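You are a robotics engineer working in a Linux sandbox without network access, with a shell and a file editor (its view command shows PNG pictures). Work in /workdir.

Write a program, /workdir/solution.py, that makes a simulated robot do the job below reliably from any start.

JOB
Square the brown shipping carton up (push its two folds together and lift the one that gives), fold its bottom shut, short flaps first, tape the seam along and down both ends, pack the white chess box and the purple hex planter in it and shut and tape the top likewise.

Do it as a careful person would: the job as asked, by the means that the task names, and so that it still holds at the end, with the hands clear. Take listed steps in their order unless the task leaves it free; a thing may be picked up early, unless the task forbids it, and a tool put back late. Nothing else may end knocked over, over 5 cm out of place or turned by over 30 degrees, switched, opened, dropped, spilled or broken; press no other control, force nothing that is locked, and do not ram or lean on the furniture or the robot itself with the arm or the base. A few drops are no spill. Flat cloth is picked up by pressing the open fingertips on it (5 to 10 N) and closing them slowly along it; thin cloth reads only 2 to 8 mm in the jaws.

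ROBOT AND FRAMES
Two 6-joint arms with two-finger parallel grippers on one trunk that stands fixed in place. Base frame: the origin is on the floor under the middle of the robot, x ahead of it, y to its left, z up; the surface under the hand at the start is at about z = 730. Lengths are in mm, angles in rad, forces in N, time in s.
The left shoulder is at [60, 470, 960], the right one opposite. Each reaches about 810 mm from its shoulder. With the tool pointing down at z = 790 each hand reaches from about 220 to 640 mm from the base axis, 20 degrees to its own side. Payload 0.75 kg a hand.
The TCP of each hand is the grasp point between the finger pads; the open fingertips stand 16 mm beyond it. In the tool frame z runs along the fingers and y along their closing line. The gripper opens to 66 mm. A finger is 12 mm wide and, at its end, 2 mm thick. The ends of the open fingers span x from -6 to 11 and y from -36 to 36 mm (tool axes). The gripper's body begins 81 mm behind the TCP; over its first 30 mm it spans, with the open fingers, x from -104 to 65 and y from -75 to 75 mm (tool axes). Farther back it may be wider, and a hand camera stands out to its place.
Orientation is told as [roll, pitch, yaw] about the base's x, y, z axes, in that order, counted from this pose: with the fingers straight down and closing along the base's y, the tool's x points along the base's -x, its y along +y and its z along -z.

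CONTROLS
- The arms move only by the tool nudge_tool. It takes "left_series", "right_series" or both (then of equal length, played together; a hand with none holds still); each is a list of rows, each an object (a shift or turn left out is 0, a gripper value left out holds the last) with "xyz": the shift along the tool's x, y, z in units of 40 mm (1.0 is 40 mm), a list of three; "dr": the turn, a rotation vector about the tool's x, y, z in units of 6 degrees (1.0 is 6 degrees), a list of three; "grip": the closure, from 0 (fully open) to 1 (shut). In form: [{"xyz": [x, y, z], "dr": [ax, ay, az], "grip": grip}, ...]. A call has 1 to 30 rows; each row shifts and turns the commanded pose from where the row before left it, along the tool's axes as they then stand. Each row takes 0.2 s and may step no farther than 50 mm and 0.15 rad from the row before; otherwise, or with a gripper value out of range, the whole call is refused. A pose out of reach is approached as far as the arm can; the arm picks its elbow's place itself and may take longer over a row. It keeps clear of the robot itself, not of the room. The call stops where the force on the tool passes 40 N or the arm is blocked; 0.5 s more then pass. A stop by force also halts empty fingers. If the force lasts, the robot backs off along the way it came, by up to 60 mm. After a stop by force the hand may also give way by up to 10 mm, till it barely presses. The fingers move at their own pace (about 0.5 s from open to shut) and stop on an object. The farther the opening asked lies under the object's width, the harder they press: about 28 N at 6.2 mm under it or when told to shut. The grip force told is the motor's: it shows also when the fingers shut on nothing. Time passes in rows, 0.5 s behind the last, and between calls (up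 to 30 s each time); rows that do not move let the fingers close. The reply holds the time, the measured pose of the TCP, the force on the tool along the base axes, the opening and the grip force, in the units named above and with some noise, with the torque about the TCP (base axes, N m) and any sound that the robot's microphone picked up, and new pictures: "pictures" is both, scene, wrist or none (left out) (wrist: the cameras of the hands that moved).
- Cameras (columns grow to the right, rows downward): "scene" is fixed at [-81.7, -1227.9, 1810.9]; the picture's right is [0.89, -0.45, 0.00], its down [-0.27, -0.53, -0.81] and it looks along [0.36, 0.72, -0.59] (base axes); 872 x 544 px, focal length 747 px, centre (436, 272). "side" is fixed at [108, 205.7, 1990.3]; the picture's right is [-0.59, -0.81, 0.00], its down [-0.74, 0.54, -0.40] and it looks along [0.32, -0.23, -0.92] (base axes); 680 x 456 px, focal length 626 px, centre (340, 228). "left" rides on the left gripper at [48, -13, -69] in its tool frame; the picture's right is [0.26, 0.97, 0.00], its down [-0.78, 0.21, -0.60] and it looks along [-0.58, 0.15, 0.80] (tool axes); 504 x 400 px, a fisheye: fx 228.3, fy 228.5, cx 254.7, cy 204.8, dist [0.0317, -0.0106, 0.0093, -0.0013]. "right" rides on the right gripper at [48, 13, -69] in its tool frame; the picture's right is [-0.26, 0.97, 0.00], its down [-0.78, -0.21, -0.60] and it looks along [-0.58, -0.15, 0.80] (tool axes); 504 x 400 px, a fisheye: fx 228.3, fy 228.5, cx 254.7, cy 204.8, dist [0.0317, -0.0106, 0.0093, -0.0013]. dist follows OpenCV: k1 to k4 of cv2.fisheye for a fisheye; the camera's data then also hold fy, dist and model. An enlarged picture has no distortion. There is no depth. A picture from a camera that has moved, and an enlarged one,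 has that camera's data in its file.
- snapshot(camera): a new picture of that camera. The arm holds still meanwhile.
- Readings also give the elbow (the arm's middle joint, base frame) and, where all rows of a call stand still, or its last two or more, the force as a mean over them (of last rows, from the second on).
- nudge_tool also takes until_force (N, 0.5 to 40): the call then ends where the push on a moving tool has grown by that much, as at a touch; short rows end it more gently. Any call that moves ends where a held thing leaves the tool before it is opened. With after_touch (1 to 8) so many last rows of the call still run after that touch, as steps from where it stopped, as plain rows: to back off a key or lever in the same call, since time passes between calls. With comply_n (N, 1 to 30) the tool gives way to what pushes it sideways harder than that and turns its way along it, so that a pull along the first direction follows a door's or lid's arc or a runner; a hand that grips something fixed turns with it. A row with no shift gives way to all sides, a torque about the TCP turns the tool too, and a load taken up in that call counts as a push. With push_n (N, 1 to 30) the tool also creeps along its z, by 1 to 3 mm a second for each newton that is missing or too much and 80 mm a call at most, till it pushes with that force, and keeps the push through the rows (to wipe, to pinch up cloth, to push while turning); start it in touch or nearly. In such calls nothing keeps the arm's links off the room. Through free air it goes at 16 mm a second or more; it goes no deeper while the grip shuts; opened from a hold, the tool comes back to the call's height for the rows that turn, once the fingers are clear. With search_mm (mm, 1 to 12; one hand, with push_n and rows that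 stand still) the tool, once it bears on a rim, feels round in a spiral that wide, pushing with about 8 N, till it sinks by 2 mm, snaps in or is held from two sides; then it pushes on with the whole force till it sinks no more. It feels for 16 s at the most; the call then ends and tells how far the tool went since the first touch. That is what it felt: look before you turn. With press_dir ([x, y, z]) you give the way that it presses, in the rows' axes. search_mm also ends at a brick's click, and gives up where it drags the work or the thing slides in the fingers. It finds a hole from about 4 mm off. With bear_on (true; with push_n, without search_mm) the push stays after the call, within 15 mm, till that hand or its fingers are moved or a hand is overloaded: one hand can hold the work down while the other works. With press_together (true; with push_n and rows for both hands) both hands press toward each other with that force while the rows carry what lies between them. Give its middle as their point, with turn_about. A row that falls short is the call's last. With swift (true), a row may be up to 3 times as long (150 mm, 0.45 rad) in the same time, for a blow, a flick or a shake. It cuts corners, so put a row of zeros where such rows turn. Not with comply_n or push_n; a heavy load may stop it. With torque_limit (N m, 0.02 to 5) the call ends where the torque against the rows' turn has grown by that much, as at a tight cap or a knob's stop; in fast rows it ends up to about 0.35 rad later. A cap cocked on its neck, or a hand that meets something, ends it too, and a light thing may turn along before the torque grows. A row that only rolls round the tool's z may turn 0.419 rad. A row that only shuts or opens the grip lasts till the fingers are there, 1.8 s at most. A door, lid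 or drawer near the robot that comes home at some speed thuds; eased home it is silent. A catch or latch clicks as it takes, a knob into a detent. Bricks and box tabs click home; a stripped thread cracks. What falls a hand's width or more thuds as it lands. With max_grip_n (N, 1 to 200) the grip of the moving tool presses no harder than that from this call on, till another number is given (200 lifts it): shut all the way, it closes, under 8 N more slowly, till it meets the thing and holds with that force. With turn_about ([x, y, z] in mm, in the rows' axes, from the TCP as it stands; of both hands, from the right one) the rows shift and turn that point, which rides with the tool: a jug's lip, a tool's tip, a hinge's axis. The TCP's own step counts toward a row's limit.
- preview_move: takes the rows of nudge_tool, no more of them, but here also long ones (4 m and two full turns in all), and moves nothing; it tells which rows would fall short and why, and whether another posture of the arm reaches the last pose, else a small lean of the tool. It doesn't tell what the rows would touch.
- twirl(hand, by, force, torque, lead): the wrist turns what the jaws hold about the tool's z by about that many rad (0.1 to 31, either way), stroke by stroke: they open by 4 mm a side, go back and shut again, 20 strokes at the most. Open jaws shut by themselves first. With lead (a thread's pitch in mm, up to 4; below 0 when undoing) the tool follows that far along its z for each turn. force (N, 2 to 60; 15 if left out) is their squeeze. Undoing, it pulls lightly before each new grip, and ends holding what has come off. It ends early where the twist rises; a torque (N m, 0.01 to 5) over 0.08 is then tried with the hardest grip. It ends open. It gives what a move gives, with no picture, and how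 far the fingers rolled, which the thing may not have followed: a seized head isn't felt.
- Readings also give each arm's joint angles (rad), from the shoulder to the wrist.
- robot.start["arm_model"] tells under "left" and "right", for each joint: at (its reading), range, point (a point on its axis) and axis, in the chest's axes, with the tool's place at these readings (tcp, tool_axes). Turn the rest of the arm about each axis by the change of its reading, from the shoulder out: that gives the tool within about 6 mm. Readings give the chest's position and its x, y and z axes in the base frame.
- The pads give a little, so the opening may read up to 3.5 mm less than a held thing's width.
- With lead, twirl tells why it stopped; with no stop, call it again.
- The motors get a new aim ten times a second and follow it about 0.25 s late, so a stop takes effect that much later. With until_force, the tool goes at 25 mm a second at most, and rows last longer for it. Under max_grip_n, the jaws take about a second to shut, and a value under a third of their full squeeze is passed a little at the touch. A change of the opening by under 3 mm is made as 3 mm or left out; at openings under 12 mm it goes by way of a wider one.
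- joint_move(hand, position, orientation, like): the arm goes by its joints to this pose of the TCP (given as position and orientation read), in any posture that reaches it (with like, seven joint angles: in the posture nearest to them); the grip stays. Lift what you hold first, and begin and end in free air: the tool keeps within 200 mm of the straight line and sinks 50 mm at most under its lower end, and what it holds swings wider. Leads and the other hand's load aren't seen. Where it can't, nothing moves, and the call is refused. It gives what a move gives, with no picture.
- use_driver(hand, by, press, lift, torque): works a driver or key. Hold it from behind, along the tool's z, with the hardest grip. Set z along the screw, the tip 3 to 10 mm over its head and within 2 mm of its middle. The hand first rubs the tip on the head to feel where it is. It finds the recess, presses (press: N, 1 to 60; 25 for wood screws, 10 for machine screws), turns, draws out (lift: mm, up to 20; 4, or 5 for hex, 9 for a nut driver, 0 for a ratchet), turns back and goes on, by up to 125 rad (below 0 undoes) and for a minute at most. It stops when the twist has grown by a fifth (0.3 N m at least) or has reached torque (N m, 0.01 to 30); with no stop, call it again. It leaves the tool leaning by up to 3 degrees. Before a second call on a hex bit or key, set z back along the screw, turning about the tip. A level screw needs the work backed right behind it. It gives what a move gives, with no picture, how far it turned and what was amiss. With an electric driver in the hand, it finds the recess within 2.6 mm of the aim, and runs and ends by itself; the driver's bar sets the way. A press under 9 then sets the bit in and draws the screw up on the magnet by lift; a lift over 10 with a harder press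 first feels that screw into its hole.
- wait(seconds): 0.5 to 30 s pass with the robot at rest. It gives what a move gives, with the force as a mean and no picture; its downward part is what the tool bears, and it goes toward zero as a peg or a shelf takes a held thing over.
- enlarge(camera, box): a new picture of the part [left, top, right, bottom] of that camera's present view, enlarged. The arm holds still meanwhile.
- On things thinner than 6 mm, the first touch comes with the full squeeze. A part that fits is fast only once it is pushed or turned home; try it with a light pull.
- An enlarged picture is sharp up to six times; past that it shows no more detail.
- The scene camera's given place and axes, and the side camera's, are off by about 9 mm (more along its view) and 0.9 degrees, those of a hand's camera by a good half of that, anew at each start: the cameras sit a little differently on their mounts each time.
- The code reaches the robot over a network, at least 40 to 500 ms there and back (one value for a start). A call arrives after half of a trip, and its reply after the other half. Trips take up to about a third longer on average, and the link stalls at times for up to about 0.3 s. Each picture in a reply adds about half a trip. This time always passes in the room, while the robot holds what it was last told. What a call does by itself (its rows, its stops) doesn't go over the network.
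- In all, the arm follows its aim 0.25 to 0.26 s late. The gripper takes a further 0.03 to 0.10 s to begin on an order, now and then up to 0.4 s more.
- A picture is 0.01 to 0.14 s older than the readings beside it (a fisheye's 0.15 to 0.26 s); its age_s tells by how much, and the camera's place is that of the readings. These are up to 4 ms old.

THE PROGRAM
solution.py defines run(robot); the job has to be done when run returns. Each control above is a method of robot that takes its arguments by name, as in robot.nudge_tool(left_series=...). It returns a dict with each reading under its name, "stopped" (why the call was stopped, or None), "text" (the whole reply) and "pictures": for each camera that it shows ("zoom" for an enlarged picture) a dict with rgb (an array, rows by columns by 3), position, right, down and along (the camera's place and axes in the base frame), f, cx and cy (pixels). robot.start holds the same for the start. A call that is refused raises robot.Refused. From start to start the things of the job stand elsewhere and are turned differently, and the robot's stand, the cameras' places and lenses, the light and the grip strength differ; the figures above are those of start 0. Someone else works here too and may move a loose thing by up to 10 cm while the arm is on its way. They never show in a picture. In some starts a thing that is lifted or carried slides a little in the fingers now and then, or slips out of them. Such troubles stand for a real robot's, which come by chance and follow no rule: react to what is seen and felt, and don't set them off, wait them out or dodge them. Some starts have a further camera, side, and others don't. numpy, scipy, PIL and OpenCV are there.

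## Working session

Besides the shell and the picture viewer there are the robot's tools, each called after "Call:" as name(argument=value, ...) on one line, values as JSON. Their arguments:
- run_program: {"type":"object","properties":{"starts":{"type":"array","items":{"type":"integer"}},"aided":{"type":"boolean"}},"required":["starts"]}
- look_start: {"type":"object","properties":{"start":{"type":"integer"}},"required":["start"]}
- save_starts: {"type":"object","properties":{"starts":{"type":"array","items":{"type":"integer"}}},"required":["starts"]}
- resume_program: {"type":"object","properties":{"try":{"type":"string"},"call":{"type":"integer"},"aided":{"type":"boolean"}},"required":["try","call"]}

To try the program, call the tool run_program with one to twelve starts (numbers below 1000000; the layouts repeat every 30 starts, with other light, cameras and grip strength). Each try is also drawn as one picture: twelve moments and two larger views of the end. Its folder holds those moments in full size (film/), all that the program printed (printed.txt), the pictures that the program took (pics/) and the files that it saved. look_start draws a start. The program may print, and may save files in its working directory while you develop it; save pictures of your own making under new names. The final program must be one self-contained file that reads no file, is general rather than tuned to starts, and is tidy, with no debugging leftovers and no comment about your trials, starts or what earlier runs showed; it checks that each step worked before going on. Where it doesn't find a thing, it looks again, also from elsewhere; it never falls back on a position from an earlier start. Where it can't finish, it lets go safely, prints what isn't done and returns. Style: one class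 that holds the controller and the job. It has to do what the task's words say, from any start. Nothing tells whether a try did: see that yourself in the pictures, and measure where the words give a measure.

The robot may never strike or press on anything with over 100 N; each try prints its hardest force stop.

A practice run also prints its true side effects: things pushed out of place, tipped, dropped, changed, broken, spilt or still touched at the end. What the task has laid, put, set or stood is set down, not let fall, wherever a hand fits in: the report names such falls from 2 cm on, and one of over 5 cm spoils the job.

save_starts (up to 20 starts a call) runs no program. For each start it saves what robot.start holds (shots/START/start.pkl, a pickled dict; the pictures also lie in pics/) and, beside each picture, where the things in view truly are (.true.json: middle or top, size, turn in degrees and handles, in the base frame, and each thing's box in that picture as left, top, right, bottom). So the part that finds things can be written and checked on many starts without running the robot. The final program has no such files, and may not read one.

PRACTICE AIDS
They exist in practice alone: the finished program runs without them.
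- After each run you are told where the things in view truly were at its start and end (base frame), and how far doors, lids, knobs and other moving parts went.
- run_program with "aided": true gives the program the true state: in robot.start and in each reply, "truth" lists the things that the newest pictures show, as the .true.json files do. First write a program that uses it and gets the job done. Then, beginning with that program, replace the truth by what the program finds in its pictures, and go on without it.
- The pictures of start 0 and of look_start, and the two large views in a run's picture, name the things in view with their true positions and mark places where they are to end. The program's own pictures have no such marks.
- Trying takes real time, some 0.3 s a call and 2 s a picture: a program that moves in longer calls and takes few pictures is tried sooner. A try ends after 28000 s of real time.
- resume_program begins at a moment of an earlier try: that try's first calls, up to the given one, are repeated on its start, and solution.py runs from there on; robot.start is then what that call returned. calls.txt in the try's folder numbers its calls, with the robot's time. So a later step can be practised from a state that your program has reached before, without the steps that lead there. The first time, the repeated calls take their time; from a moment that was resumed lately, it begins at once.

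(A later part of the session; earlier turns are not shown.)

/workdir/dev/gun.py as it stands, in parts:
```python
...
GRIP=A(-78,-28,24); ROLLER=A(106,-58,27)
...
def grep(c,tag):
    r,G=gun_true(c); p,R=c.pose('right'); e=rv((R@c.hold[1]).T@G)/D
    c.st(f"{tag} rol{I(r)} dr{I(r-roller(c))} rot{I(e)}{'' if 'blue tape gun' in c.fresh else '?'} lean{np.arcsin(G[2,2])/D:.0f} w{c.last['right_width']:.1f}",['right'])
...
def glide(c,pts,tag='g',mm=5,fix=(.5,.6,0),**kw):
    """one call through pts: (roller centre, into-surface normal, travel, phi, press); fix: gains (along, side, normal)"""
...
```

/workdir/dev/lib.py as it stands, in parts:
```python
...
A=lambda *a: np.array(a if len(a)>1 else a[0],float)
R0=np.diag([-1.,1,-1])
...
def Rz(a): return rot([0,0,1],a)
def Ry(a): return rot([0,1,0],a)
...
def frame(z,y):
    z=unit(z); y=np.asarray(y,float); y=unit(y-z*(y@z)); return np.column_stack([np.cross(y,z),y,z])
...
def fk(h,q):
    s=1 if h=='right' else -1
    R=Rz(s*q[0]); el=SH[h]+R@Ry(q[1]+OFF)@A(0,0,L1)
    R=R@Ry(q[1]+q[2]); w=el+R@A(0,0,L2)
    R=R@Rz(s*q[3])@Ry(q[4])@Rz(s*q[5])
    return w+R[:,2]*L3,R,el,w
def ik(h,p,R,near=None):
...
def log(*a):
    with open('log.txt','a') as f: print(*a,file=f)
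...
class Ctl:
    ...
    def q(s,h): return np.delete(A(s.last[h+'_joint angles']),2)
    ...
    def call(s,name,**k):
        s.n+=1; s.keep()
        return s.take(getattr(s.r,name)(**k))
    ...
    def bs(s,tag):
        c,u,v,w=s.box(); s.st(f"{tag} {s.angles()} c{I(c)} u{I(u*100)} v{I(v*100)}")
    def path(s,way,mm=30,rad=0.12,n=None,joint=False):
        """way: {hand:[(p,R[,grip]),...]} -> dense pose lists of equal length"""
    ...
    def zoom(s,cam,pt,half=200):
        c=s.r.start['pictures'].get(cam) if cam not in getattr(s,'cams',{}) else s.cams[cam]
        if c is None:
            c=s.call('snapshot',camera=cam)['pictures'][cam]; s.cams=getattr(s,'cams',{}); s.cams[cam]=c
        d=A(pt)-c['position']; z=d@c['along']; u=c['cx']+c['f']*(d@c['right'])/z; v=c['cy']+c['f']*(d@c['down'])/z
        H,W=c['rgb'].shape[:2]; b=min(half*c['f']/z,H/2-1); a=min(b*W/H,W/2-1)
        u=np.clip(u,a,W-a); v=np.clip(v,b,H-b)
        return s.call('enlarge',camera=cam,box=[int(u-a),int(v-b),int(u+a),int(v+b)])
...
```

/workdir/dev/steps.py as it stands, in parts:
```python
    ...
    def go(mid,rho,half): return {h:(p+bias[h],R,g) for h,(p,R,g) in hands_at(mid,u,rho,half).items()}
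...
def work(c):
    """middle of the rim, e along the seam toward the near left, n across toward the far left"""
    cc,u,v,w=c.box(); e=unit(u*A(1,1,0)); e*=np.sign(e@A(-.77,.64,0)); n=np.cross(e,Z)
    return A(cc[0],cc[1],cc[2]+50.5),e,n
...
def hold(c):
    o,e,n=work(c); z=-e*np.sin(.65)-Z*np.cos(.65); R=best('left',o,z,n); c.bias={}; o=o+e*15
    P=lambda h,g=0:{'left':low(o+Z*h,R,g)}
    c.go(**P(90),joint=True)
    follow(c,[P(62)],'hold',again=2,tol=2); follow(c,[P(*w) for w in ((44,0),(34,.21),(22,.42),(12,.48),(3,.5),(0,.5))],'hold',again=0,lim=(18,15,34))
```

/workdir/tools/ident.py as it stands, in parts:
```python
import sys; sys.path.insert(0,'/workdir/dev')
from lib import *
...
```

Call:
resume_program(try="049_start2", call=199, aided=true)

```text
start 2: the program ran to its end; ended at 374 s after 23 calls; force stops 0; side effects: order carton right is still touched; order carton back bottom is still touched; order carton right top is still touched; order gun is still touched; picture: runs/050_start2/film.png
truly, at the start (base frame, mm): brown shipping carton middle [385.0, -88.0, 732.0], turned -100.0 degrees; white chess box middle [536.0, 98.0, 749.0], turned -46.0 degrees; brown shipping carton inside top [341.0, -80.0, 803.0], turned -100.0 degrees; purple hex planter middle [477.0, 228.0, 751.0], turned -63.0 degrees; brown shipping carton back wall middle [361.0, -225.0, 741.0], turned to 178.0 degrees (shut 90.0, open 0.0); brown shipping carton back bottom flap middle [276.0, -211.0, 741.0], turned to 0.0 degrees (shut 90.0, open 0.0); brown shipping carton back top flap middle [447.0, -240.0, 741.0], turned to 0.0 degrees (shut 90.0, open 0.0); brown shipping carton right bottom flap middle [274.0, -246.0, 734.0], turned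 to -0.0 degrees (shut 90.0, open 0.0); brown shipping carton left wall middle [391.0, -53.0, 738.0], turned to 2.0 degrees (shut 90.0, open 0.0); brown shipping carton front bottom flap middle [300.0, -73.0, 732.0], turned to 0.0 degrees (shut 90.0, open 0.0); brown shipping carton front top flap middle [470.0, -102.0, 732.0], turned to 0.0 degrees (shut 90.0, open 0.0); brown shipping carton left bottom flap middle [310.0, -39.0, 738.0], turned to 0.0 degrees (shut 90.0, open 0.0); brown shipping carton left top flap middle [472.0, -67.0, 738.0], turned to 0.0 degrees (shut 90.0, open 0.0); carton leaflet middle [779.0, -173.0, 863.0], turned -94.0 degrees
truly, at the end (base frame, mm): brown shipping carton middle [304.0, 116.0, 852.0], turned 172.0 degrees; white chess box middle [541.0, 104.0, 749.0], turned -41.0 degrees; brown shipping carton inside top [294.0, 45.0, 896.0], turned 172.0 degrees; purple hex planter middle [477.0, 228.0, 751.0], turned -63.0 degrees; brown shipping carton right bottom flap middle [222.0, 55.0, 896.0], turned to 92.9 degrees (shut 90.0, open 0.0); brown shipping carton back bottom flap middle [286.0, 10.0, 902.0], turned to 90.5 degrees (shut 90.0, open 0.0); brown shipping carton front bottom flap middle [299.0, 81.0, 902.0], turned to 90.6 degrees (shut 90.0, open 0.0); blue tape gun middle [455.0, -181.0, 1159.0], turned -53.0 degrees; brown shipping carton right wall middle [187.0, 61.0, 851.0], turned to 88.7 degrees (shut 90.0, open 0.0); brown shipping carton back wall middle [281.0, -26.0, 852.0], turned to 91.3 degrees (shut 90.0, open 0.0); brown shipping carton left bottom flap middle [363.0, 36.0, 895.0], turned to 94.9 degrees (shut 90.0, open 0.0); brown shipping carton right top flap middle [187.0, 61.0, 769.0],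 turned to 0.3 degrees (shut 90.0, open 0.0); brown shipping carton back top flap middle [281.0, -27.0, 765.0], turned to -1.6 degrees (shut 90.0, open 0.0); brown shipping carton left wall middle [398.0, 30.0, 852.0], turned to 88.7 degrees (shut 90.0, open 0.0); brown shipping carton left top flap middle [398.0, 30.0, 769.0], turned to 1.2 degrees (shut 90.0, open 0.0)
truly, parts that move: brown shipping carton back wall turns from 90 (shut) to 0 (open) degrees: 178 at the start, 91.2 to 178 on the way, 91.3 at the end; brown shipping carton back bottom flap turns from 90 (shut) to 0 (open) degrees: 0 at the start, 0 to 90.5 on the way, 90.5 at the end; brown shipping carton back top flap turns from 90 (shut) to 0 (open) degrees: 0 at the start, -1.6 to 9.7 on the way, -1.6 at the end; brown shipping carton right bottom flap turns from 90 (shut) to 0 (open) degrees: -0 at the start, -0 to 93 on the way, 92.9 at the end; brown shipping carton left wall turns from 90 (shut) to 0 (open) degrees: 2 at the start, 2 to 88.7 on the way, 88.7 at the end; brown shipping carton front bottom flap turns from 90 (shut) to 0 (open) degrees: 0 at the start, 0 to 90.6 on the way, 90.6 at the end; brown shipping carton front top flap turns from 90 (shut) to 0 (open) degrees: 0 at the start, -6.7 to 1.9 on the way, 1.9 at the end; brown shipping carton left bottom flap turns from 90 (shut) to 0 (open) degrees: 0 at the start, 0 to 94.9 on the way, 94.9 at the end
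```

```bash
cd /workdir; tools/lg | cut -c1-175; tools/mont.py L zoom left -c 3 -w 480 -r 250 999
```

```text
/workdir/runs/050_start2
state restored 0.1
[203 338.5] side0 err18 w0/18 w89 B[95 93 91 90] T[1 0 0 0] c(362,-91,851) u(-75,66,0) v(0,0,-100) |l p(358,-16,931) e(-3,10,-34) F(-5,5,-3) a4 |r p(204,67,1108) e(2,-4,-1) F(
[204 340.5] side hold w89 B[95 93 91 90] T[1 0 0 0] c(362,-91,851) u(-75,66,0) v(0,0,-100) |l p(364,-27,929) e(3,-2,19) F(3,-3,23) |r p(205,67,1108) e(2,-4,-1) F(0,-6,-9)
[205 342.7] dragged w89 B[95 93 91 90] T[1 0 -6 9] c(356,-100,851) u(-75,66,0) v(0,0,-100) |l p(351,-78,929) e(1,2,19) F(-12,16,23) |r p(200,26,1105) e(6,-2,-4) F(-1,19,0)
[206 345.3] edge gap-3.0 along-6 side-15 phi-46 ax(-1,3) w21.7 w89 B[95 93 91 90] c(355,-101) |r p(176,58,1099) e(5,-6,4) F(3,-19,-9)
[207 347.3] edge gap0.1 along1 side-2 phi43 ax(-3,-1) w21.7 w89 B[95 93 91 90] c(355,-101) |r p(175,75,1077) e(3,-4,4) F(2,-22,-9)
[208 349.8] end gap-0.5 along17 side-1 phi46 ax(-1,-1) w22.3 w89 B[95 93 91 90] c(355,-101) |r p(186,66,1059) e(-9,3,-7) F(-4,24,-2)
[209 350.8] end gap-2.9 along6 side-2 phi45 ax(-2,-1) w22.0 w89 B[95 93 91 90] c(355,-101) |r p(186,65,1059) e(-9,2,-6) F(-4,22,-2)
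[210 352.4] end gap-1.5 along3 side-0 phi46 ax(-1,-1) w22.3 w89 B[95 93 91 90] c(356,-101) |r p(188,66,1050) e(-8,1,-3) F(-4,18,-1)
[211 354.0] end gap-1.6 along-2 side-1 phi46 ax(-2,-1) w22.3 w89 B[95 93 91 90] c(356,-101) |r p(188,65,1038) e(-8,1,1) F(-3,14,-2)
[212 355.8] end gap-0.7 along-6 side-1 phi47 ax(-2,-1) w22.3 w89 B[95 93 91 90] c(356,-101) |r p(190,64,1027) e(-7,0,8) F(-2,6,0)
[216 359.2] off gap1.4 along-3 side4 phi49 ax(-3,-1) w22.3 w89 B[95 93 91 90] c(356,-101) |r p(186,76,1027) e(8,-7,5) F(2,-18,-7)
[217 363.6] off gap14.6 along2 side8 phi68 ax(-1,-1) w22.3 w89 B[95 93 91 90] c(356,-101) |r p(230,36,1172) e(-1,-1,-10) F(0,2,-8)
    heard: snap t=366.8
[218 366.8] off gap15.4 along11 side6 phi-3 ax(-1,3) w22.3 w89 B[95 93 91 90] c(358,-101) |r p(448,-164,1210) e(4,-12,-4) F(-6,-4,-12)
/workdir/runs/050_start2 3 (1440, 380)
```

View /workdir/view/a.png

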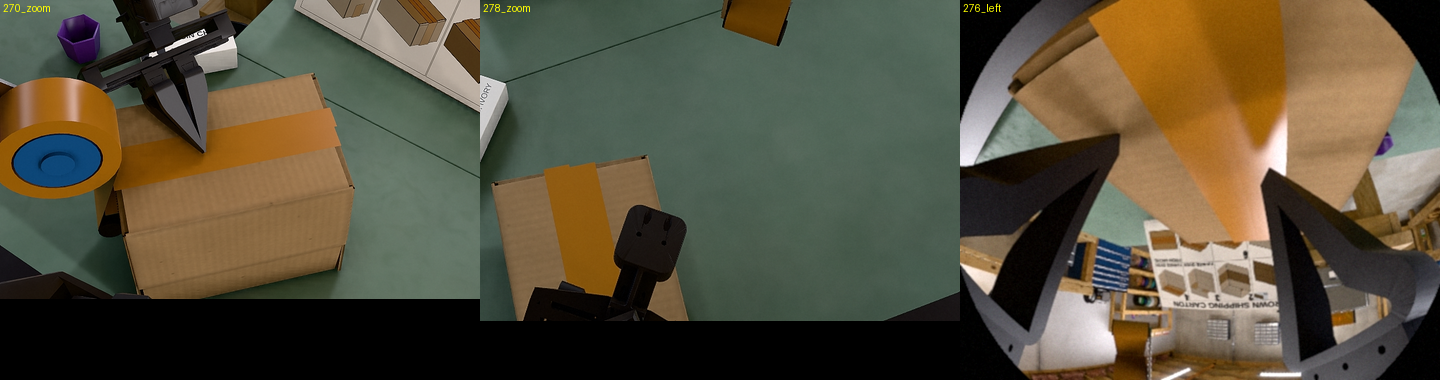

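```bash
cd /workdir; cat >> dev/gun.py <<'E'
def put_gun(c,centre,yaw,pre=22):
    G=Rz(yaw*D); hub=A(centre)+G@A(29.7,9.6,0); hub[2]=730; p=hub+G@GRIP; R=G@Ry(-pre*D)@R0@Rz(np.pi); up=p-R[:,2]*60; q=ik('right',up,R); sg=np.sign(q[5])
    W=[fk('right',A(-.05,-.15,1.6,.35,1.2,c.q('right')[5]))[:2],fk('right',A(-.1,-.05,1.6,0,1.0,sg*2.8))[:2]]
    c.go(right=W,joint=True,pictures='wrist'); grep(c,'high')
    c.go(right=fk('right',A(q[0],q[1]-.15,q[2]-.05,q[3]*.5,q[4]+.1,sg*min(abs(q[5]),2.85)))[:2],joint=True,mm=15); grep(c,'low')
    c.go(right=(p+Z*45,R),joint=True,mm=8); grep(c,'down')
    c.go(right=(p-Z*2,R),mm=8); grep(c,'down')
    c.go(right=(None,None,.2)); c.go(right=(up,R),mm=15); c.go(right=fk('right',A(q[0],q[1]-.22,q[2]-.05,0,.75,sg*2.9))[:2],joint=True,pictures='wrist'); log(c.truth['blue tape gun']['centre'],c.truth['blue tape gun']['yaw'])
E
cat > solution.py <<'E'
import sys; sys.path.insert(0,'/workdir/dev')
from steps import *
from gun import *
def run(robot):
    c=Ctl(robot); c.call('snapshot',camera='side')
    o,e,n=work(c)
    p,R=c.cmd['left']; c.go(left=(p+Z*130+n*30+e*40,None)); z=-e*np.sin(.4)-Z*np.cos(.4)
    c.go(left=(o+e*200+Z*120,frame(z,n) if frame(z,n)[:,0]@e>0 else frame(z,-n),0),joint=True); c.go(left=(o+e*185+Z*10,None),pictures='wrist')
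    put_gun(c,(618,-498,759),-11)
    c.go(right=(A(480,-400,1020),R0),joint=True)
    R=max((frame(-Z,s*n) for s in (1,-1)),key=lambda R:-R[:,0]@e); log(ik('right',o-e*180+Z*20,R))
    c.go(right=(o-e*180+Z*100,R,0),joint=True); c.go(right=(o-e*175+Z*0,R,0),pictures='wrist')
E
```

```text
(no output)
```

Call:
resume_program(try="050_start2", call=218, aided=true)

```text
start 2: the program ran to its end; ended at 412 s after 15 calls; force stops 0; side effects: none; picture: runs/051_start2/film.png
truly, at the start (base frame, mm): brown shipping carton middle [385.0, -88.0, 732.0], turned -100.0 degrees; white chess box middle [536.0, 98.0, 749.0], turned -46.0 degrees; brown shipping carton inside top [341.0, -80.0, 803.0], turned -100.0 degrees; purple hex planter middle [477.0, 228.0, 751.0], turned -63.0 degrees; brown shipping carton back wall middle [361.0, -225.0, 741.0], turned to 178.0 degrees (shut 90.0, open 0.0); brown shipping carton back bottom flap middle [276.0, -211.0, 741.0], turned to 0.0 degrees (shut 90.0, open 0.0); brown shipping carton back top flap middle [447.0, -240.0, 741.0], turned to 0.0 degrees (shut 90.0, open 0.0); brown shipping carton right bottom flap middle [274.0, -246.0, 734.0], turned to -0.0 degrees (shut 90.0, open 0.0); brown shipping carton left wall middle [391.0, -53.0, 738.0], turned to 2.0 degrees (shut 90.0, open 0.0); brown shipping carton front bottom flap middle [300.0, -73.0, 732.0], turned to 0.0 degrees (shut 90.0, open 0.0); brown shipping carton front top flap middle [470.0, -102.0, 732.0], turned to 0.0 degrees (shut 90.0, open 0.0); brown shipping carton left bottom flap middle [310.0, -39.0, 738.0], turned to 0.0 degrees (shut 90.0, open 0.0); brown shipping carton left top flap middle [472.0, -67.0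, 738.0], turned to 0.0 degrees (shut 90.0, open 0.0); carton leaflet middle [779.0, -173.0, 863.0], turned -94.0 degrees
truly, at the end (base frame, mm): brown shipping carton middle [415.0, -40.0, 851.0], turned 138.0 degrees; white chess box middle [541.0, 104.0, 749.0], turned -41.0 degrees; brown shipping carton inside top [366.0, -93.0, 896.0], turned 138.0 degrees; purple hex planter middle [477.0, 228.0, 751.0], turned -63.0 degrees; brown shipping carton right wall middle [286.0, -20.0, 851.0], turned to 88.7 degrees (shut 90.0, open 0.0); brown shipping carton left wall middle [444.0, -164.0, 851.0], turned to 88.7 degrees (shut 90.0, open 0.0); brown shipping carton left bottom flap middle [418.0, -139.0, 895.0], turned to 94.9 degrees (shut 90.0, open 0.0); brown shipping carton right bottom flap middle [312.0, -44.0, 896.0], turned to 93.0 degrees (shut 90.0, open 0.0); brown shipping carton right top flap middle [286.0, -20.0, 769.0], turned to 0.0 degrees (shut 90.0, open 0.0); brown shipping carton left top flap middle [444.0, -163.0, 769.0], turned to 1.2 degrees (shut 90.0, open 0.0); brown shipping carton front bottom flap middle [391.0, -66.0, 902.0], turned to 90.6 degrees (shut 90.0, open 0.0); brown shipping carton back bottom flap middle [340.0, -118.0, 902.0], turned to 90.5 degrees (shut 90.0, open 0.0); brown shipping carton back wall middle [316.0, -144.0, 851.0], turned to 91.3 degrees (shut 90.0, open 0.0); brown shipping carton back top flap middle [316.0, -144.0, 765.0], turned to 0.1 degrees (shut 90.0, open 0.0); brown shipping carton front top flap middle [414.0, -40.0, 765.0], turned to 1.7 degrees (shut 90.0, open 0.0); carton leaflet middle [779.0, -173.0, 863.0], turned -94.0 degrees
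truly, parts that move: brown shipping carton back wall turns from 90 (shut) to 0 (open) degrees: 178 at the start, 91.2 to 178 on the way, 91.3 at the end; brown shipping carton back bottom flap turns from 90 (shut) to 0 (open) degrees: 0 at the start, 0 to 90.5 on the way, 90.5 at the end; brown shipping carton back top flap turns from 90 (shut) to 0 (open) degrees: 0 at the start, 0 to 9.7 on the way, 0.1 at the end; brown shipping carton right bottom flap turns from 90 (shut) to 0 (open) degrees: -0 at the start, -0 to 93 on the way, 93 at the end; brown shipping carton left wall turns from 90 (shut) to 0 (open) degrees: 2 at the start, 2 to 88.7 on the way, 88.7 at the end; brown shipping carton front bottom flap turns from 90 (shut) to 0 (open) degrees: 0 at the start, 0 to 90.6 on the way, 90.6 at the end; brown shipping carton front top flap turns from 90 (shut) to 0 (open) degrees: 0 at the start, -6.7 to 1.7 on the way, 1.7 at the end; brown shipping carton left bottom flap turns from 90 (shut) to 0 (open) degrees: 0 at the start, 0 to 94.9 on the way, 94.9 at the end
```

```bash
cd /workdir; tools/lg | cut -c1-175; tools/mont.py L right left -c 2 -w 500 -r 275 999
```

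```text
/workdir/runs/051_start2
    heard: snap t=366.8
state restored 0.1
[224 383.4] high rol(677,-613,1022) dr(7,10,11) rot(6,-1,2) lean64 w22.0 |r p(511,-523,1094) e(-3,-7,-8) F(-6,1,-5) a3
    heard: thud, thud t=386.0
[225 386.0] low rol(627,-673,757) dr(-80,-52,-187) rot(-2,-24,-18) lean90 w0.0 |r p(546,-523,1026) e(0,0,0) F(-2,0,-1) stopped in row 6 (right hand): the held thing left the t
[226 392.7] down rol(627,-673,757) dr(-107,-82,48) rot(11,-29,-25) lean90 w0.0 |r p(572,-509,806) e(5,-2,7) F(3,0,4)
[227 394.7] down rol(641,-671,744) dr(-120,-90,35) rot(19,-23,-26) lean81 w0.0 |r p(590,-503,793) e(23,4,41) F(-14,1,30) a5
[532.0, -574.0, 759.0] -25.0
[ 0.52  0.55  1.24  0.    1.36 -1.89]
/workdir/runs/051_start2 4 (1000, 792)
```

View /workdir/view/a.png

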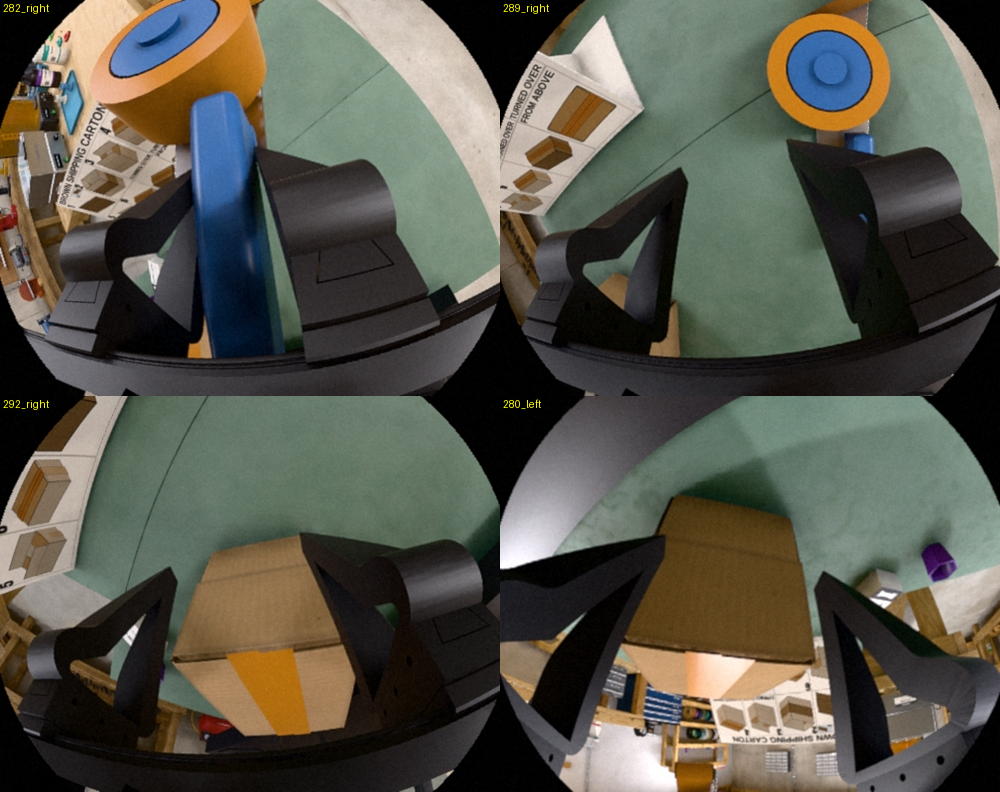

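```bash
cd /workdir; cat > solution.py <<'E'
import sys; sys.path.insert(0,'/workdir/dev')
from steps import *
from gun import *
def run(robot):
    c=Ctl(robot); c.hold,c.gb,c.cmd=pickle.load(open('/tmp/hold.pkl','rb')); c.call('snapshot',camera='side')
    o,e,n=work(c); w=o-e*(109+12.5); top=o+Z*(4+12.5)
    glide(c,[(w-Z*25-e*5,e,Z,-70,0)],'near',fix=(1,.8,0))
    for pr in (15,25,35,45,60,75):
        glide(c,[(w-Z*25,e,Z,-70,pr)],f'press{pr}',fix=(.5,.5,0))
        if np.linalg.norm(work(c)[0]-o)>8: break
    for h in (-12,-35,-55,-75,-20):
        glide(c,[(w+Z*h,e,Z,-70,min(pr,55))],f'h{h}',fix=(.5,.5,0))
    glide(c,[(w-Z*20-e*45,e,Z,-70,0)],'off',fix=(0,0,0))
    c.zoom('scene',w,120); c.zoom('side',w,120)
E
```

```text
(no output)
```

Call:
resume_program(try="039_start2", call=144, aided=true)

```text
start 2: the program crashed; ended at 234 s after 2 calls; force stops 0; side effects: order carton back is still touched; picture: runs/052_start2/film.png
truly, at the start (base frame, mm): brown shipping carton middle [385.0, -88.0, 732.0], turned -100.0 degrees; white chess box middle [536.0, 98.0, 749.0], turned -46.0 degrees; brown shipping carton inside top [341.0, -80.0, 803.0], turned -100.0 degrees; purple hex planter middle [477.0, 228.0, 751.0], turned -63.0 degrees; brown shipping carton back wall middle [361.0, -225.0, 741.0], turned to 178.0 degrees (shut 90.0, open 0.0); brown shipping carton back bottom flap middle [276.0, -211.0, 741.0], turned to 0.0 degrees (shut 90.0, open 0.0); brown shipping carton back top flap middle [447.0, -240.0, 741.0], turned to 0.0 degrees (shut 90.0, open 0.0); brown shipping carton right bottom flap middle [274.0, -246.0, 734.0], turned to -0.0 degrees (shut 90.0, open 0.0); brown shipping carton left wall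 middle [391.0, -53.0, 738.0], turned to 2.0 degrees (shut 90.0, open 0.0); brown shipping carton front bottom flap middle [300.0, -73.0, 732.0], turned to 0.0 degrees (shut 90.0, open 0.0); brown shipping carton front top flap middle [470.0, -102.0, 732.0], turned to 0.0 degrees (shut 90.0, open 0.0); brown shipping carton left bottom flap middle [310.0, -39.0, 738.0], turned to 0.0 degrees (shut 90.0, open 0.0); brown shipping carton left top flap middle [472.0, -67.0, 738.0], turned to 0.0 degrees (shut 90.0, open 0.0); carton leaflet middle [779.0, -173.0, 863.0], turned -94.0 degrees
truly, at the end (base frame, mm): brown shipping carton middle [440.0, -31.0, 851.0], turned 131.0 degrees; white chess box middle [541.0, 104.0, 749.0], turned -41.0 degrees; brown shipping carton inside top [386.0, -78.0, 896.0], turned 131.0 degrees; purple hex planter middle [477.0, 228.0, 751.0], turned -63.0 degrees; brown shipping carton back bottom flap middle [346.0, -108.0, 930.0], turned to 39.2 degrees (shut 90.0, open 0.0); brown shipping carton right bottom flap middle [337.0, -24.0, 900.0], turned to 87.5 degrees (shut 90.0, open 0.0); brown shipping carton back wall middle [329.0, -123.0, 851.0], turned to 91.7 degrees (shut 90.0, open 0.0); brown shipping carton front bottom flap middle [421.0, -47.0, 927.0], turned to 45.0 degrees (shut 90.0, open 0.0); brown shipping carton left bottom flap middle [432.0, -129.0, 898.0], turned to 90.6 degrees (shut 90.0, open 0.0); brown shipping carton right wall middle [314.0, 4.0, 851.0], turned to 88.3 degrees (shut 90.0, open 0.0); brown shipping carton left wall middle [455.0, -157.0, 851.0], turned to 88.3 degrees (shut 90.0, open 0.0); brown shipping carton back top flap middle [329.0, -123.0, 765.0], turned to -0.5 degrees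 (shut 90.0, open 0.0); brown shipping carton right top flap middle [314.0, 4.0, 769.0], turned to 0.0 degrees (shut 90.0, open 0.0); brown shipping carton front top flap middle [439.0, -31.0, 765.0], turned to 1.4 degrees (shut 90.0, open 0.0); brown shipping carton left top flap middle [454.0, -156.0, 769.0], turned to 1.2 degrees (shut 90.0, open 0.0); carton leaflet middle [779.0, -173.0, 863.0], turned -94.0 degrees
truly, parts that move: brown shipping carton back wall turns from 90 (shut) to 0 (open) degrees: 178 at the start, 45 to 178 on the way, 91.7 at the end; brown shipping carton back bottom flap turns from 90 (shut) to 0 (open) degrees: 0 at the start, -11.4 to 80.3 on the way, 39.2 at the end; brown shipping carton back top flap turns from 90 (shut) to 0 (open) degrees: 0 at the start, -2.9 to 7.3 on the way, -0.5 at the end; brown shipping carton right bottom flap turns from 90 (shut) to 0 (open) degrees: -0 at the start, -0 to 164 on the way, 87.5 at the end; brown shipping carton left wall turns from 90 (shut) to 0 (open) degrees: 2 at the start, 2 to 135 on the way, 88.3 at the end; brown shipping carton front bottom flap turns from 90 (shut) to 0 (open) degrees: 0 at the start, 0 to 90.2 on the way, 45 at the end; brown shipping carton front top flap turns from 90 (shut) to 0 (open) degrees: 0 at the start, -3.3 to 5 on the way, 1.4 at the end; brown shipping carton left bottom flap turns from 90 (shut) to 0 (open) degrees: 0 at the start, 0 to 172 on the way, 90.6 at the end
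Traceback (most recent call last):
  File "solution.py", line 9, in run
    glide(c,[(w-Z*25,e,Z,-70,pr)],f'press{pr}',fix=(.5,.5,0))
    ~~~~~^^^^^^^^^^^^^^^^^^^^^^^^^^^^^^^^^^^^^^^^^^^^^^^^^^^^
  File "/workdir/dev/gun.py", line 61, in glide
    r=c.go(right=[gunpose(c,p+n*press+c.gb,n,t,phi) for p,n,t,phi,press in pts],mm=mm,rad=.06,**kw)
  File "/workdir/dev/lib.py", line 152, in go
    if margin(q)<0.01 or np.abs(q-q0).max()>1.0: raise RuntimeError(f'{h} cannot reach {I(t[0])} z{I(t[1][:,2]*100)} q={q} from {q0}')
                                                 ^^^^^^^^^^^^^^^^^^^^^^^^^^^^^^^^^^^^^^^^^^^^^^^^^^^^^^^^^^^^^^^^^^^^^^^^^^^^^^^^^^^^^
RuntimeError: right cannot reach (560,-183,1157) z(22,54,-81) q=None from [ 0.37  0.63  0.42  0.44  1.62 -0.12]
```

```bash
cd /workdir; tools/lg | cut -c1-175; tools/mont.py L zoom -c 2 -w 500 -r 181 999
```

```text
/workdir/runs/052_start2
[146 233.8] near gap492.2 along-120 side-70 phi-180 ax(-0,57)? w0.0 w88 B[91 88 45 39] c(384,-77) |r p(539,-233,960) e(5,-4,-91) F(0,-1,-6) a6Traceback (most recent call last):
  File "/workdir/tools/mont.py", line 23, in <module>
    h=max(i.height for i in ims); rows=(len(ims)+cols-1)//cols
ValueError: max() iterable argument is empty
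```

View /workdir/view/a.png

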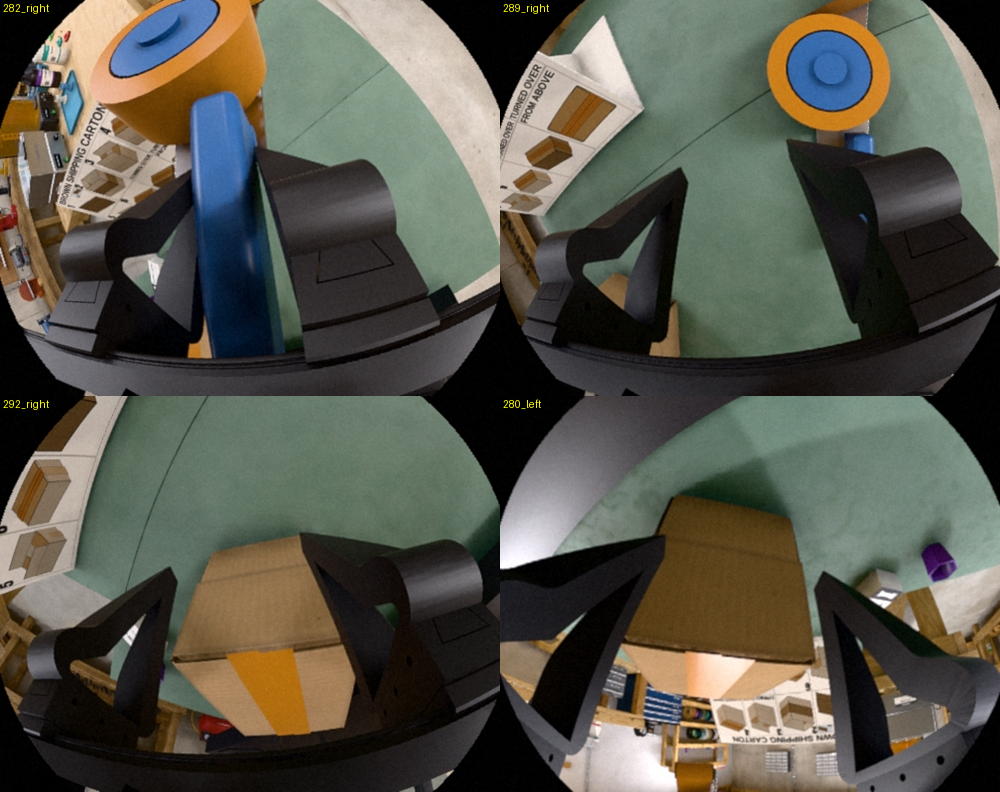

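```bash
cd /workdir; rm -f runs/052*/states.pkl; cat > solution.py <<'E'
import sys; sys.path.insert(0,'/workdir/dev')
from steps import *
from gun import *
def run(robot):
    c=Ctl(robot); c.call('snapshot',camera='side')
    o,e,n=work(c); w=o-e*(109+12.5); top=o+Z*(4+12.5); c.gb=np.zeros(3)
    glide(c,[(w+Z*60-e*30,e,Z,-70,0)],'near',mm=20,fix=(0,.8,.8))
    glide(c,[(w-Z*35-e*15,e,Z,-70,0)],'near',mm=10,fix=(1,.8,.8))
    glide(c,[(w-Z*25-e*5,e,Z,-70,0)],'near',fix=(1,.8,0))
    for pr in (15,25,35,45,60,75):
        glide(c,[(w-Z*25,e,Z,-70,pr)],f'press{pr}',fix=(.5,.5,0))
        if np.linalg.norm(work(c)[0]-o)>8: break
    for h in (-12,-35,-55,-75,-20):
        glide(c,[(w+Z*h,e,Z,-70,min(pr,55))],f'h{h}',fix=(.5,.5,0))
    glide(c,[(w-Z*20-e*45,e,Z,-70,0)],'off',fix=(0,0,0))
    c.zoom('scene',w,120); c.zoom('side',w,120)
E
```

```text
(no output)
```

Call:
resume_program(try="050_start2", call=218, aided=true)

```text
start 2: the program ran to its end; ended at 401 s after 20 calls; force stops 0; side effects: order carton back bottom is still touched; order carton front bottom is still touched; order gun is still touched; picture: runs/053_start2/film.png
truly, at the start (base frame, mm): brown shipping carton middle [385.0, -88.0, 732.0], turned -100.0 degrees; white chess box middle [536.0, 98.0, 749.0], turned -46.0 degrees; brown shipping carton inside top [341.0, -80.0, 803.0], turned -100.0 degrees; purple hex planter middle [477.0, 228.0, 751.0], turned -63.0 degrees; brown shipping carton back wall middle [361.0, -225.0, 741.0], turned to 178.0 degrees (shut 90.0, open 0.0); brown shipping carton back bottom flap middle [276.0, -211.0, 741.0], turned to 0.0 degrees (shut 90.0, open 0.0); brown shipping carton back top flap middle [447.0, -240.0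, 741.0], turned to 0.0 degrees (shut 90.0, open 0.0); brown shipping carton right bottom flap middle [274.0, -246.0, 734.0], turned to -0.0 degrees (shut 90.0, open 0.0); brown shipping carton left wall middle [391.0, -53.0, 738.0], turned to 2.0 degrees (shut 90.0, open 0.0); brown shipping carton front bottom flap middle [300.0, -73.0, 732.0], turned to 0.0 degrees (shut 90.0, open 0.0); brown shipping carton front top flap middle [470.0, -102.0, 732.0], turned to 0.0 degrees (shut 90.0, open 0.0); brown shipping carton left bottom flap middle [310.0, -39.0, 738.0], turned to 0.0 degrees (shut 90.0, open 0.0); brown shipping carton left top flap middle [472.0, -67.0, 738.0], turned to 0.0 degrees (shut 90.0, open 0.0); carton leaflet middle [779.0, -173.0, 863.0], turned -94.0 degrees
truly, at the end (base frame, mm): brown shipping carton middle [406.0, -49.0, 851.0], turned 139.0 degrees; white chess box middle [541.0, 104.0, 749.0], turned -41.0 degrees; brown shipping carton inside top [359.0, -103.0, 896.0], turned 139.0 degrees; purple hex planter middle [477.0, 228.0, 751.0], turned -63.0 degrees; brown shipping carton front bottom flap middle [383.0, -76.0, 901.0], turned to 90.6 degrees (shut 90.0, open 0.0); brown shipping carton right bottom flap middle [304.0, -55.0, 896.0], turned to 93.3 degrees (shut 90.0, open 0.0); brown shipping carton back bottom flap middle [333.0, -128.0, 901.0], turned to 90.5 degrees (shut 90.0, open 0.0); blue tape gun middle [551.0, -282.0, 1012.0], turned 129.0 degrees; brown shipping carton left bottom flap middle [412.0, -149.0, 894.0], turned to 95.4 degrees (shut 90.0, open 0.0); brown shipping carton right wall middle [278.0, -31.0, 851.0], turned to 88.7 degrees (shut 90.0, open 0.0); brown shipping carton back wall middle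 [309.0, -155.0, 851.0], turned to 91.3 degrees (shut 90.0, open 0.0); brown shipping carton left wall middle [438.0, -173.0, 851.0], turned to 88.7 degrees (shut 90.0, open 0.0); brown shipping carton right top flap middle [278.0, -31.0, 769.0], turned to 0.0 degrees (shut 90.0, open 0.0); brown shipping carton back top flap middle [313.0, -151.0, 765.0], turned to 8.6 degrees (shut 90.0, open 0.0); brown shipping carton left top flap middle [437.0, -172.0, 769.0], turned to 1.2 degrees (shut 90.0, open 0.0); carton leaflet middle [779.0, -173.0, 863.0], turned -94.0 degrees
truly, parts that move: brown shipping carton back wall turns from 90 (shut) to 0 (open) degrees: 178 at the start, 91.3 to 178 on the way, 91.3 at the end; brown shipping carton back bottom flap turns from 90 (shut) to 0 (open) degrees: 0 at the start, 0 to 90.5 on the way, 90.5 at the end; brown shipping carton back top flap turns from 90 (shut) to 0 (open) degrees: 0 at the start, 0 to 8.6 on the way, 8.6 at the end; brown shipping carton right bottom flap turns from 90 (shut) to 0 (open) degrees: -0 at the start, -0 to 93.3 on the way, 93.3 at the end; brown shipping carton left wall turns from 90 (shut) to 0 (open) degrees: 2 at the start, 2 to 88.7 on the way, 88.7 at the end; brown shipping carton front bottom flap turns from 90 (shut) to 0 (open) degrees: 0 at the start, 0 to 90.6 on the way, 90.6 at the end; brown shipping carton front top flap turns from 90 (shut) to 0 (open) degrees: 0 at the start, -5.5 to 0 on the way, -5.5 at the end; brown shipping carton left bottom flap turns from 90 (shut) to 0 (open) degrees: 0 at the start, 0 to 95.4 on the way, 95.4 at the end
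```

```bash
cd /workdir; tools/lg | cut -c1-175; tools/mont.py L zoom -c 2 -w 500 -r 275 999
```

```text
/workdir/runs/053_start2
    heard: snap t=366.8
state restored 0.0
[220 369.9] near gap15.0 along15 side-2 phi-67 ax(5,-1) w22.0 w89 B[95 93 91 90] c(358,-101) |r p(556,-286,1134) e(3,-14,-3) F(-15,-2,-12)
[221 372.7] near gap8.8 along8 side7 phi-66 ax(7,-0) w22.0 w89 B[95 93 91 90] c(358,-101) |r p(541,-266,1033) e(7,-13,-9) F(16,3,-1)
[222 374.4] near gap2.4 along-0 side-4 phi-67 ax(3,-1) w22.0 w89 B[95 93 91 90] c(358,-101) |r p(524,-258,1036) e(7,-13,-8) F(15,2,-1)
[223 376.2] press15 gap0.7 along-3 side4 phi-69 ax(4,-2) w21.7 w89 B[95 93 91 90] c(358,-101) |r p(516,-248,1037) e(11,-18,-6) F(15,1,-3)
[224 377.6] press25 gap1.0 along-3 side9 phi-71 ax(10,-2) w22.0 w89 B[95 93 91 90] c(358,-101) |r p(510,-246,1040) e(14,-22,-5) F(16,-1,-3)
    heard: rip t=379.0
[225 379.0] press35 gap1.0 along-3 side2 phi-73 ax(7,-3) w22.3 w89 B[95 93 91 90] c(358,-101) |r p(502,-246,1043) e(17,-25,-3) F(16,0,-3)
[226 380.4] press45 gap1.1 along-6 side-6 phi-76 ax(2,-3) w22.9 w89 B[95 93 91 90] c(358,-101) |r p(496,-242,1046) e(18,-27,-2) F(16,-2,-3)
[227 382.0] press60 gap1.3 along-8 side-6 phi-79 ax(2,-3) w23.9 w89 B[95 93 91 90] c(358,-101) |r p(490,-234,1048) e(22,-31,-3) F(18,-2,-3)
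[228 383.6] press75 gap-2.7 along-6 side-7 phi-79 ax(2,-2) w24.5 w89 B[95 93 91 90] c(358,-102) |r p(487,-230,1051) e(28,-39,-4) F(19,-3,-4) a3
    heard: rip t=385.6
[229 385.6] h-12 gap-0.1 along-1 side-7 phi-80 ax(0,-2) w25.1 w89 B[95 93 91 90] c(358,-102) |r p(488,-229,1071) e(12,-27,-1) F(-7,-7,-10)
    heard: rip t=387.5
[230 387.5] h-35 gap0.0 along10 side3 phi-79 ax(2,-3) w25.1 w89 B[95 93 91 90] c(358,-102) |r p(493,-226,1058) e(15,-27,9) F(3,-3,1)
    heard: rip t=389.5
[231 389.5] h-55 gap1.1 along6 side4 phi-80 ax(5,-3) w25.1 w89 B[95 93 91 90] c(358,-102) |r p(492,-225,1033) e(14,-25,9) F(4,-4,1)
[232 391.3] h-75 gap0.4 along3 side3 phi-80 ax(4,-3) w25.1 w89 B[95 93 91 90] c(358,-102) |r p(490,-225,1011) e(14,-23,10) F(6,-3,2)
[233 394.4] h-20 gap-0.7 along-19 side-9 phi-79 ax(0,-1) w25.1 w89 B[95 93 91 90] c(358,-102) |r p(490,-229,1043) e(16,-26,-12) F(6,-3,-12)
[234 399.4] off gap5.4 along14 side4 phi-71 ax(4,-2) w22.3 w89 B[95 93 91 90] c(358,-102) |r p(553,-276,1064) e(0,-10,0) F(-13,-2,-9)
/workdir/runs/053_start2 2 (1000, 335)
```

```bash
cd /workdir; cat > solution.py <<'E'
import sys; sys.path.insert(0,'/workdir/dev')
from steps import *
from gun import *
def run(robot):
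    c=Ctl(robot); c.call('snapshot',camera='side')
    o,e,n=work(c); top=o+Z*(4+12.5); w=o+e*121.5; c.gb=np.zeros(3)
    p,R=c.cmd['left']; c.go(left=(p+Z*70,None)); c.go(left=(p+Z*70+n*42+e*25,None)); c.go(left=(p+n*42+e*25,None),mm=10); c.bs('side')
    glide(c,[(top-e*150+Z*70,-Z,e,10,0),(top+Z*60,-Z,e,-15,0),(top+e*90+Z*30,-Z,e,-40,0)],'over',mm=20,fix=(0,0,0))
    glide(c,[(top+e*128+Z*10,-Z,e,-52,0)],'edge',fix=(.8,.8,.5))
    glide(c,[(w+e*6-Z*5,-e,-Z,35,0)],'edge',fix=(.8,.8,.8))
    for pr in (12,20,28,36,44): glide(c,[(w-Z*10,-e,-Z,35,pr)],f'press{pr}',fix=(.5,.5,0))
    for h in (20,30,40,50,60,70): glide(c,[(w-Z*h,-e,-Z,35,44)],f'h{h}',mm=4,fix=(.5,.8,0))
    glide(c,[(w-Z*62+e*15,-e,-Z,45,0)],'off',fix=(0,0,0))
    glide(c,[(w+Z*70+e*10,-e,-Z,65,0)],'off',mm=10,fix=(0,0,0))
    glide(c,[(top-e*100+Z*80,-Z,e,-10,0)],'off',mm=25,fix=(0,0,0))
    p,R=c.cmd['left']; c.go(left=(p+Z*130+n*30+e*40,None)); z=-e*np.sin(.4)-Z*np.cos(.4)
    c.go(left=(o+e*200+Z*120,frame(z,n) if frame(z,n)[:,0]@e>0 else frame(z,-n),0),joint=True); c.go(left=(o+e*185+Z*10,None),pictures='wrist')
    put_gun(c,(618,-498,759),-11)
    c.go(right=(A(480,-400,1020),R0),joint=True)
    R=max((frame(-Z,s*n) for s in (1,-1)),key=lambda R:-R[:,0]@e)
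    c.go(right=(o-e*180+Z*100,R,0),joint=True); c.go(right=(o-e*175+Z*0,R,0),pictures='wrist')
E
```

```text
(no output)
```

Call:
resume_program(try="053_start2", call=234, aided=true)

```text
start 2: the program crashed; ended at 436 s after 19 calls; force stops 0; side effects: order carton front bottom is still touched; order gun is still touched; picture: runs/054_start2/film.png
truly, at the start (base frame, mm): brown shipping carton middle [385.0, -88.0, 732.0], turned -100.0 degrees; white chess box middle [536.0, 98.0, 749.0], turned -46.0 degrees; brown shipping carton inside top [341.0, -80.0, 803.0], turned -100.0 degrees; purple hex planter middle [477.0, 228.0, 751.0], turned -63.0 degrees; brown shipping carton back wall middle [361.0, -225.0, 741.0], turned to 178.0 degrees (shut 90.0, open 0.0); brown shipping carton back bottom flap middle [276.0, -211.0, 741.0], turned to 0.0 degrees (shut 90.0, open 0.0); brown shipping carton back top flap middle [447.0, -240.0, 741.0], turned to 0.0 degrees (shut 90.0, open 0.0); brown shipping carton right bottom flap middle [274.0, -246.0, 734.0], turned to -0.0 degrees (shut 90.0, open 0.0); brown shipping carton left wall middle [391.0, -53.0, 738.0], turned to 2.0 degrees (shut 90.0, open 0.0); brown shipping carton front bottom flap middle [300.0, -73.0, 732.0], turned to 0.0 degrees (shut 90.0, open 0.0); brown shipping carton front top flap middle [470.0, -102.0, 732.0], turned to 0.0 degrees (shut 90.0, open 0.0); brown shipping carton left bottom flap middle [310.0, -39.0, 738.0], turned to 0.0 degrees (shut 90.0, open 0.0); brown shipping carton left top flap middle [472.0, -67.0, 738.0], turned to 0.0 degrees (shut 90.0, open 0.0); carton leaflet middle [779.0, -173.0, 863.0], turned -94.0 degrees
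truly, at the end (base frame, mm): brown shipping carton middle [412.0, -42.0, 851.0], turned 139.0 degrees; white chess box middle [541.0, 104.0, 749.0], turned -41.0 degrees; brown shipping carton inside top [365.0, -96.0, 896.0], turned 139.0 degrees; purple hex planter middle [477.0, 228.0, 751.0], turned -63.0 degrees; brown shipping carton right bottom flap middle [310.0, -49.0, 896.0], turned to 93.3 degrees (shut 90.0, open 0.0); brown shipping carton front bottom flap middle [389.0, -69.0, 902.0], turned to 90.6 degrees (shut 90.0, open 0.0); blue tape gun middle [215.0, 37.0, 984.0], turned -48.0 degrees; brown shipping carton back bottom flap middle [339.0, -121.0, 902.0], turned to 90.4 degrees (shut 90.0, open 0.0); brown shipping carton right wall middle [283.0, -25.0, 851.0], turned to 88.7 degrees (shut 90.0, open 0.0); brown shipping carton left bottom flap middle [418.0, -142.0, 895.0], turned to 95.4 degrees (shut 90.0, open 0.0); brown shipping carton back wall middle [315.0, -148.0, 851.0], turned to 91.3 degrees (shut 90.0, open 0.0); brown shipping carton right top flap middle [284.0, -24.0, 769.0], turned to 0.0 degrees (shut 90.0, open 0.0); brown shipping carton left wall middle [444.0, -166.0, 851.0], turned to 88.7 degrees (shut 90.0, open 0.0); brown shipping carton back top flap middle [316.0, -147.0, 765.0], turned to 1.7 degrees (shut 90.0, open 0.0); brown shipping carton left top flap middle [443.0, -166.0, 769.0], turned to 1.1 degrees (shut 90.0, open 0.0)
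truly, parts that move: brown shipping carton back wall turns from 90 (shut) to 0 (open) degrees: 178 at the start, 91.3 to 178 on the way, 91.3 at the end; brown shipping carton back bottom flap turns from 90 (shut) to 0 (open) degrees: 0 at the start, 0 to 90.5 on the way, 90.4 at the end; brown shipping carton back top flap turns from 90 (shut) to 0 (open) degrees: 0 at the start, 0 to 8.6 on the way, 1.7 at the end; brown shipping carton right bottom flap turns from 90 (shut) to 0 (open) degrees: -0 at the start, -0 to 93.3 on the way, 93.3 at the end; brown shipping carton left wall turns from 90 (shut) to 0 (open) degrees: 2 at the start, 2 to 88.7 on the way, 88.7 at the end; brown shipping carton front bottom flap turns from 90 (shut) to 0 (open) degrees: 0 at the start, 0 to 90.6 on the way, 90.6 at the end; brown shipping carton front top flap turns from 90 (shut) to 0 (open) degrees: 0 at the start, -5.5 to 1.1 on the way, 1.1 at the end; brown shipping carton left bottom flap turns from 90 (shut) to 0 (open) degrees: 0 at the start, 0 to 95.4 on the way, 95.4 at the end
Traceback (most recent call last):
  File "solution.py", line 14, in run
    glide(c,[(w+Z*70+e*10,-e,-Z,65,0)],'off',mm=10,fix=(0,0,0))
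    ~~~~~^^^^^^^^^^^^^^^^^^^^^^^^^^^^^^^^^^^^^^^^^^^^^^^^^^^^^^
  File "/workdir/dev/gun.py", line 61, in glide
    r=c.go(right=[gunpose(c,p+n*press+c.gb,n,t,phi) for p,n,t,phi,press in pts],mm=mm,rad=.06,**kw)
  File "/workdir/dev/lib.py", line 152, in go
    if margin(q)<0.01 or np.abs(q-q0).max()>1.0: raise RuntimeError(f'{h} cannot reach {I(t[0])} z{I(t[1][:,2]*100)} q={q} from {q0}')
                                                 ^^^^^^^^^^^^^^^^^^^^^^^^^^^^^^^^^^^^^^^^^^^^^^^^^^^^^^^^^^^^^^^^^^^^^^^^^^^^^^^^^^^^^
RuntimeError: right cannot reach (231,44,1193) z(70,18,-69) q=None from [ 1.52  0.64  0.38 -0.79  1.75  0.28]
```

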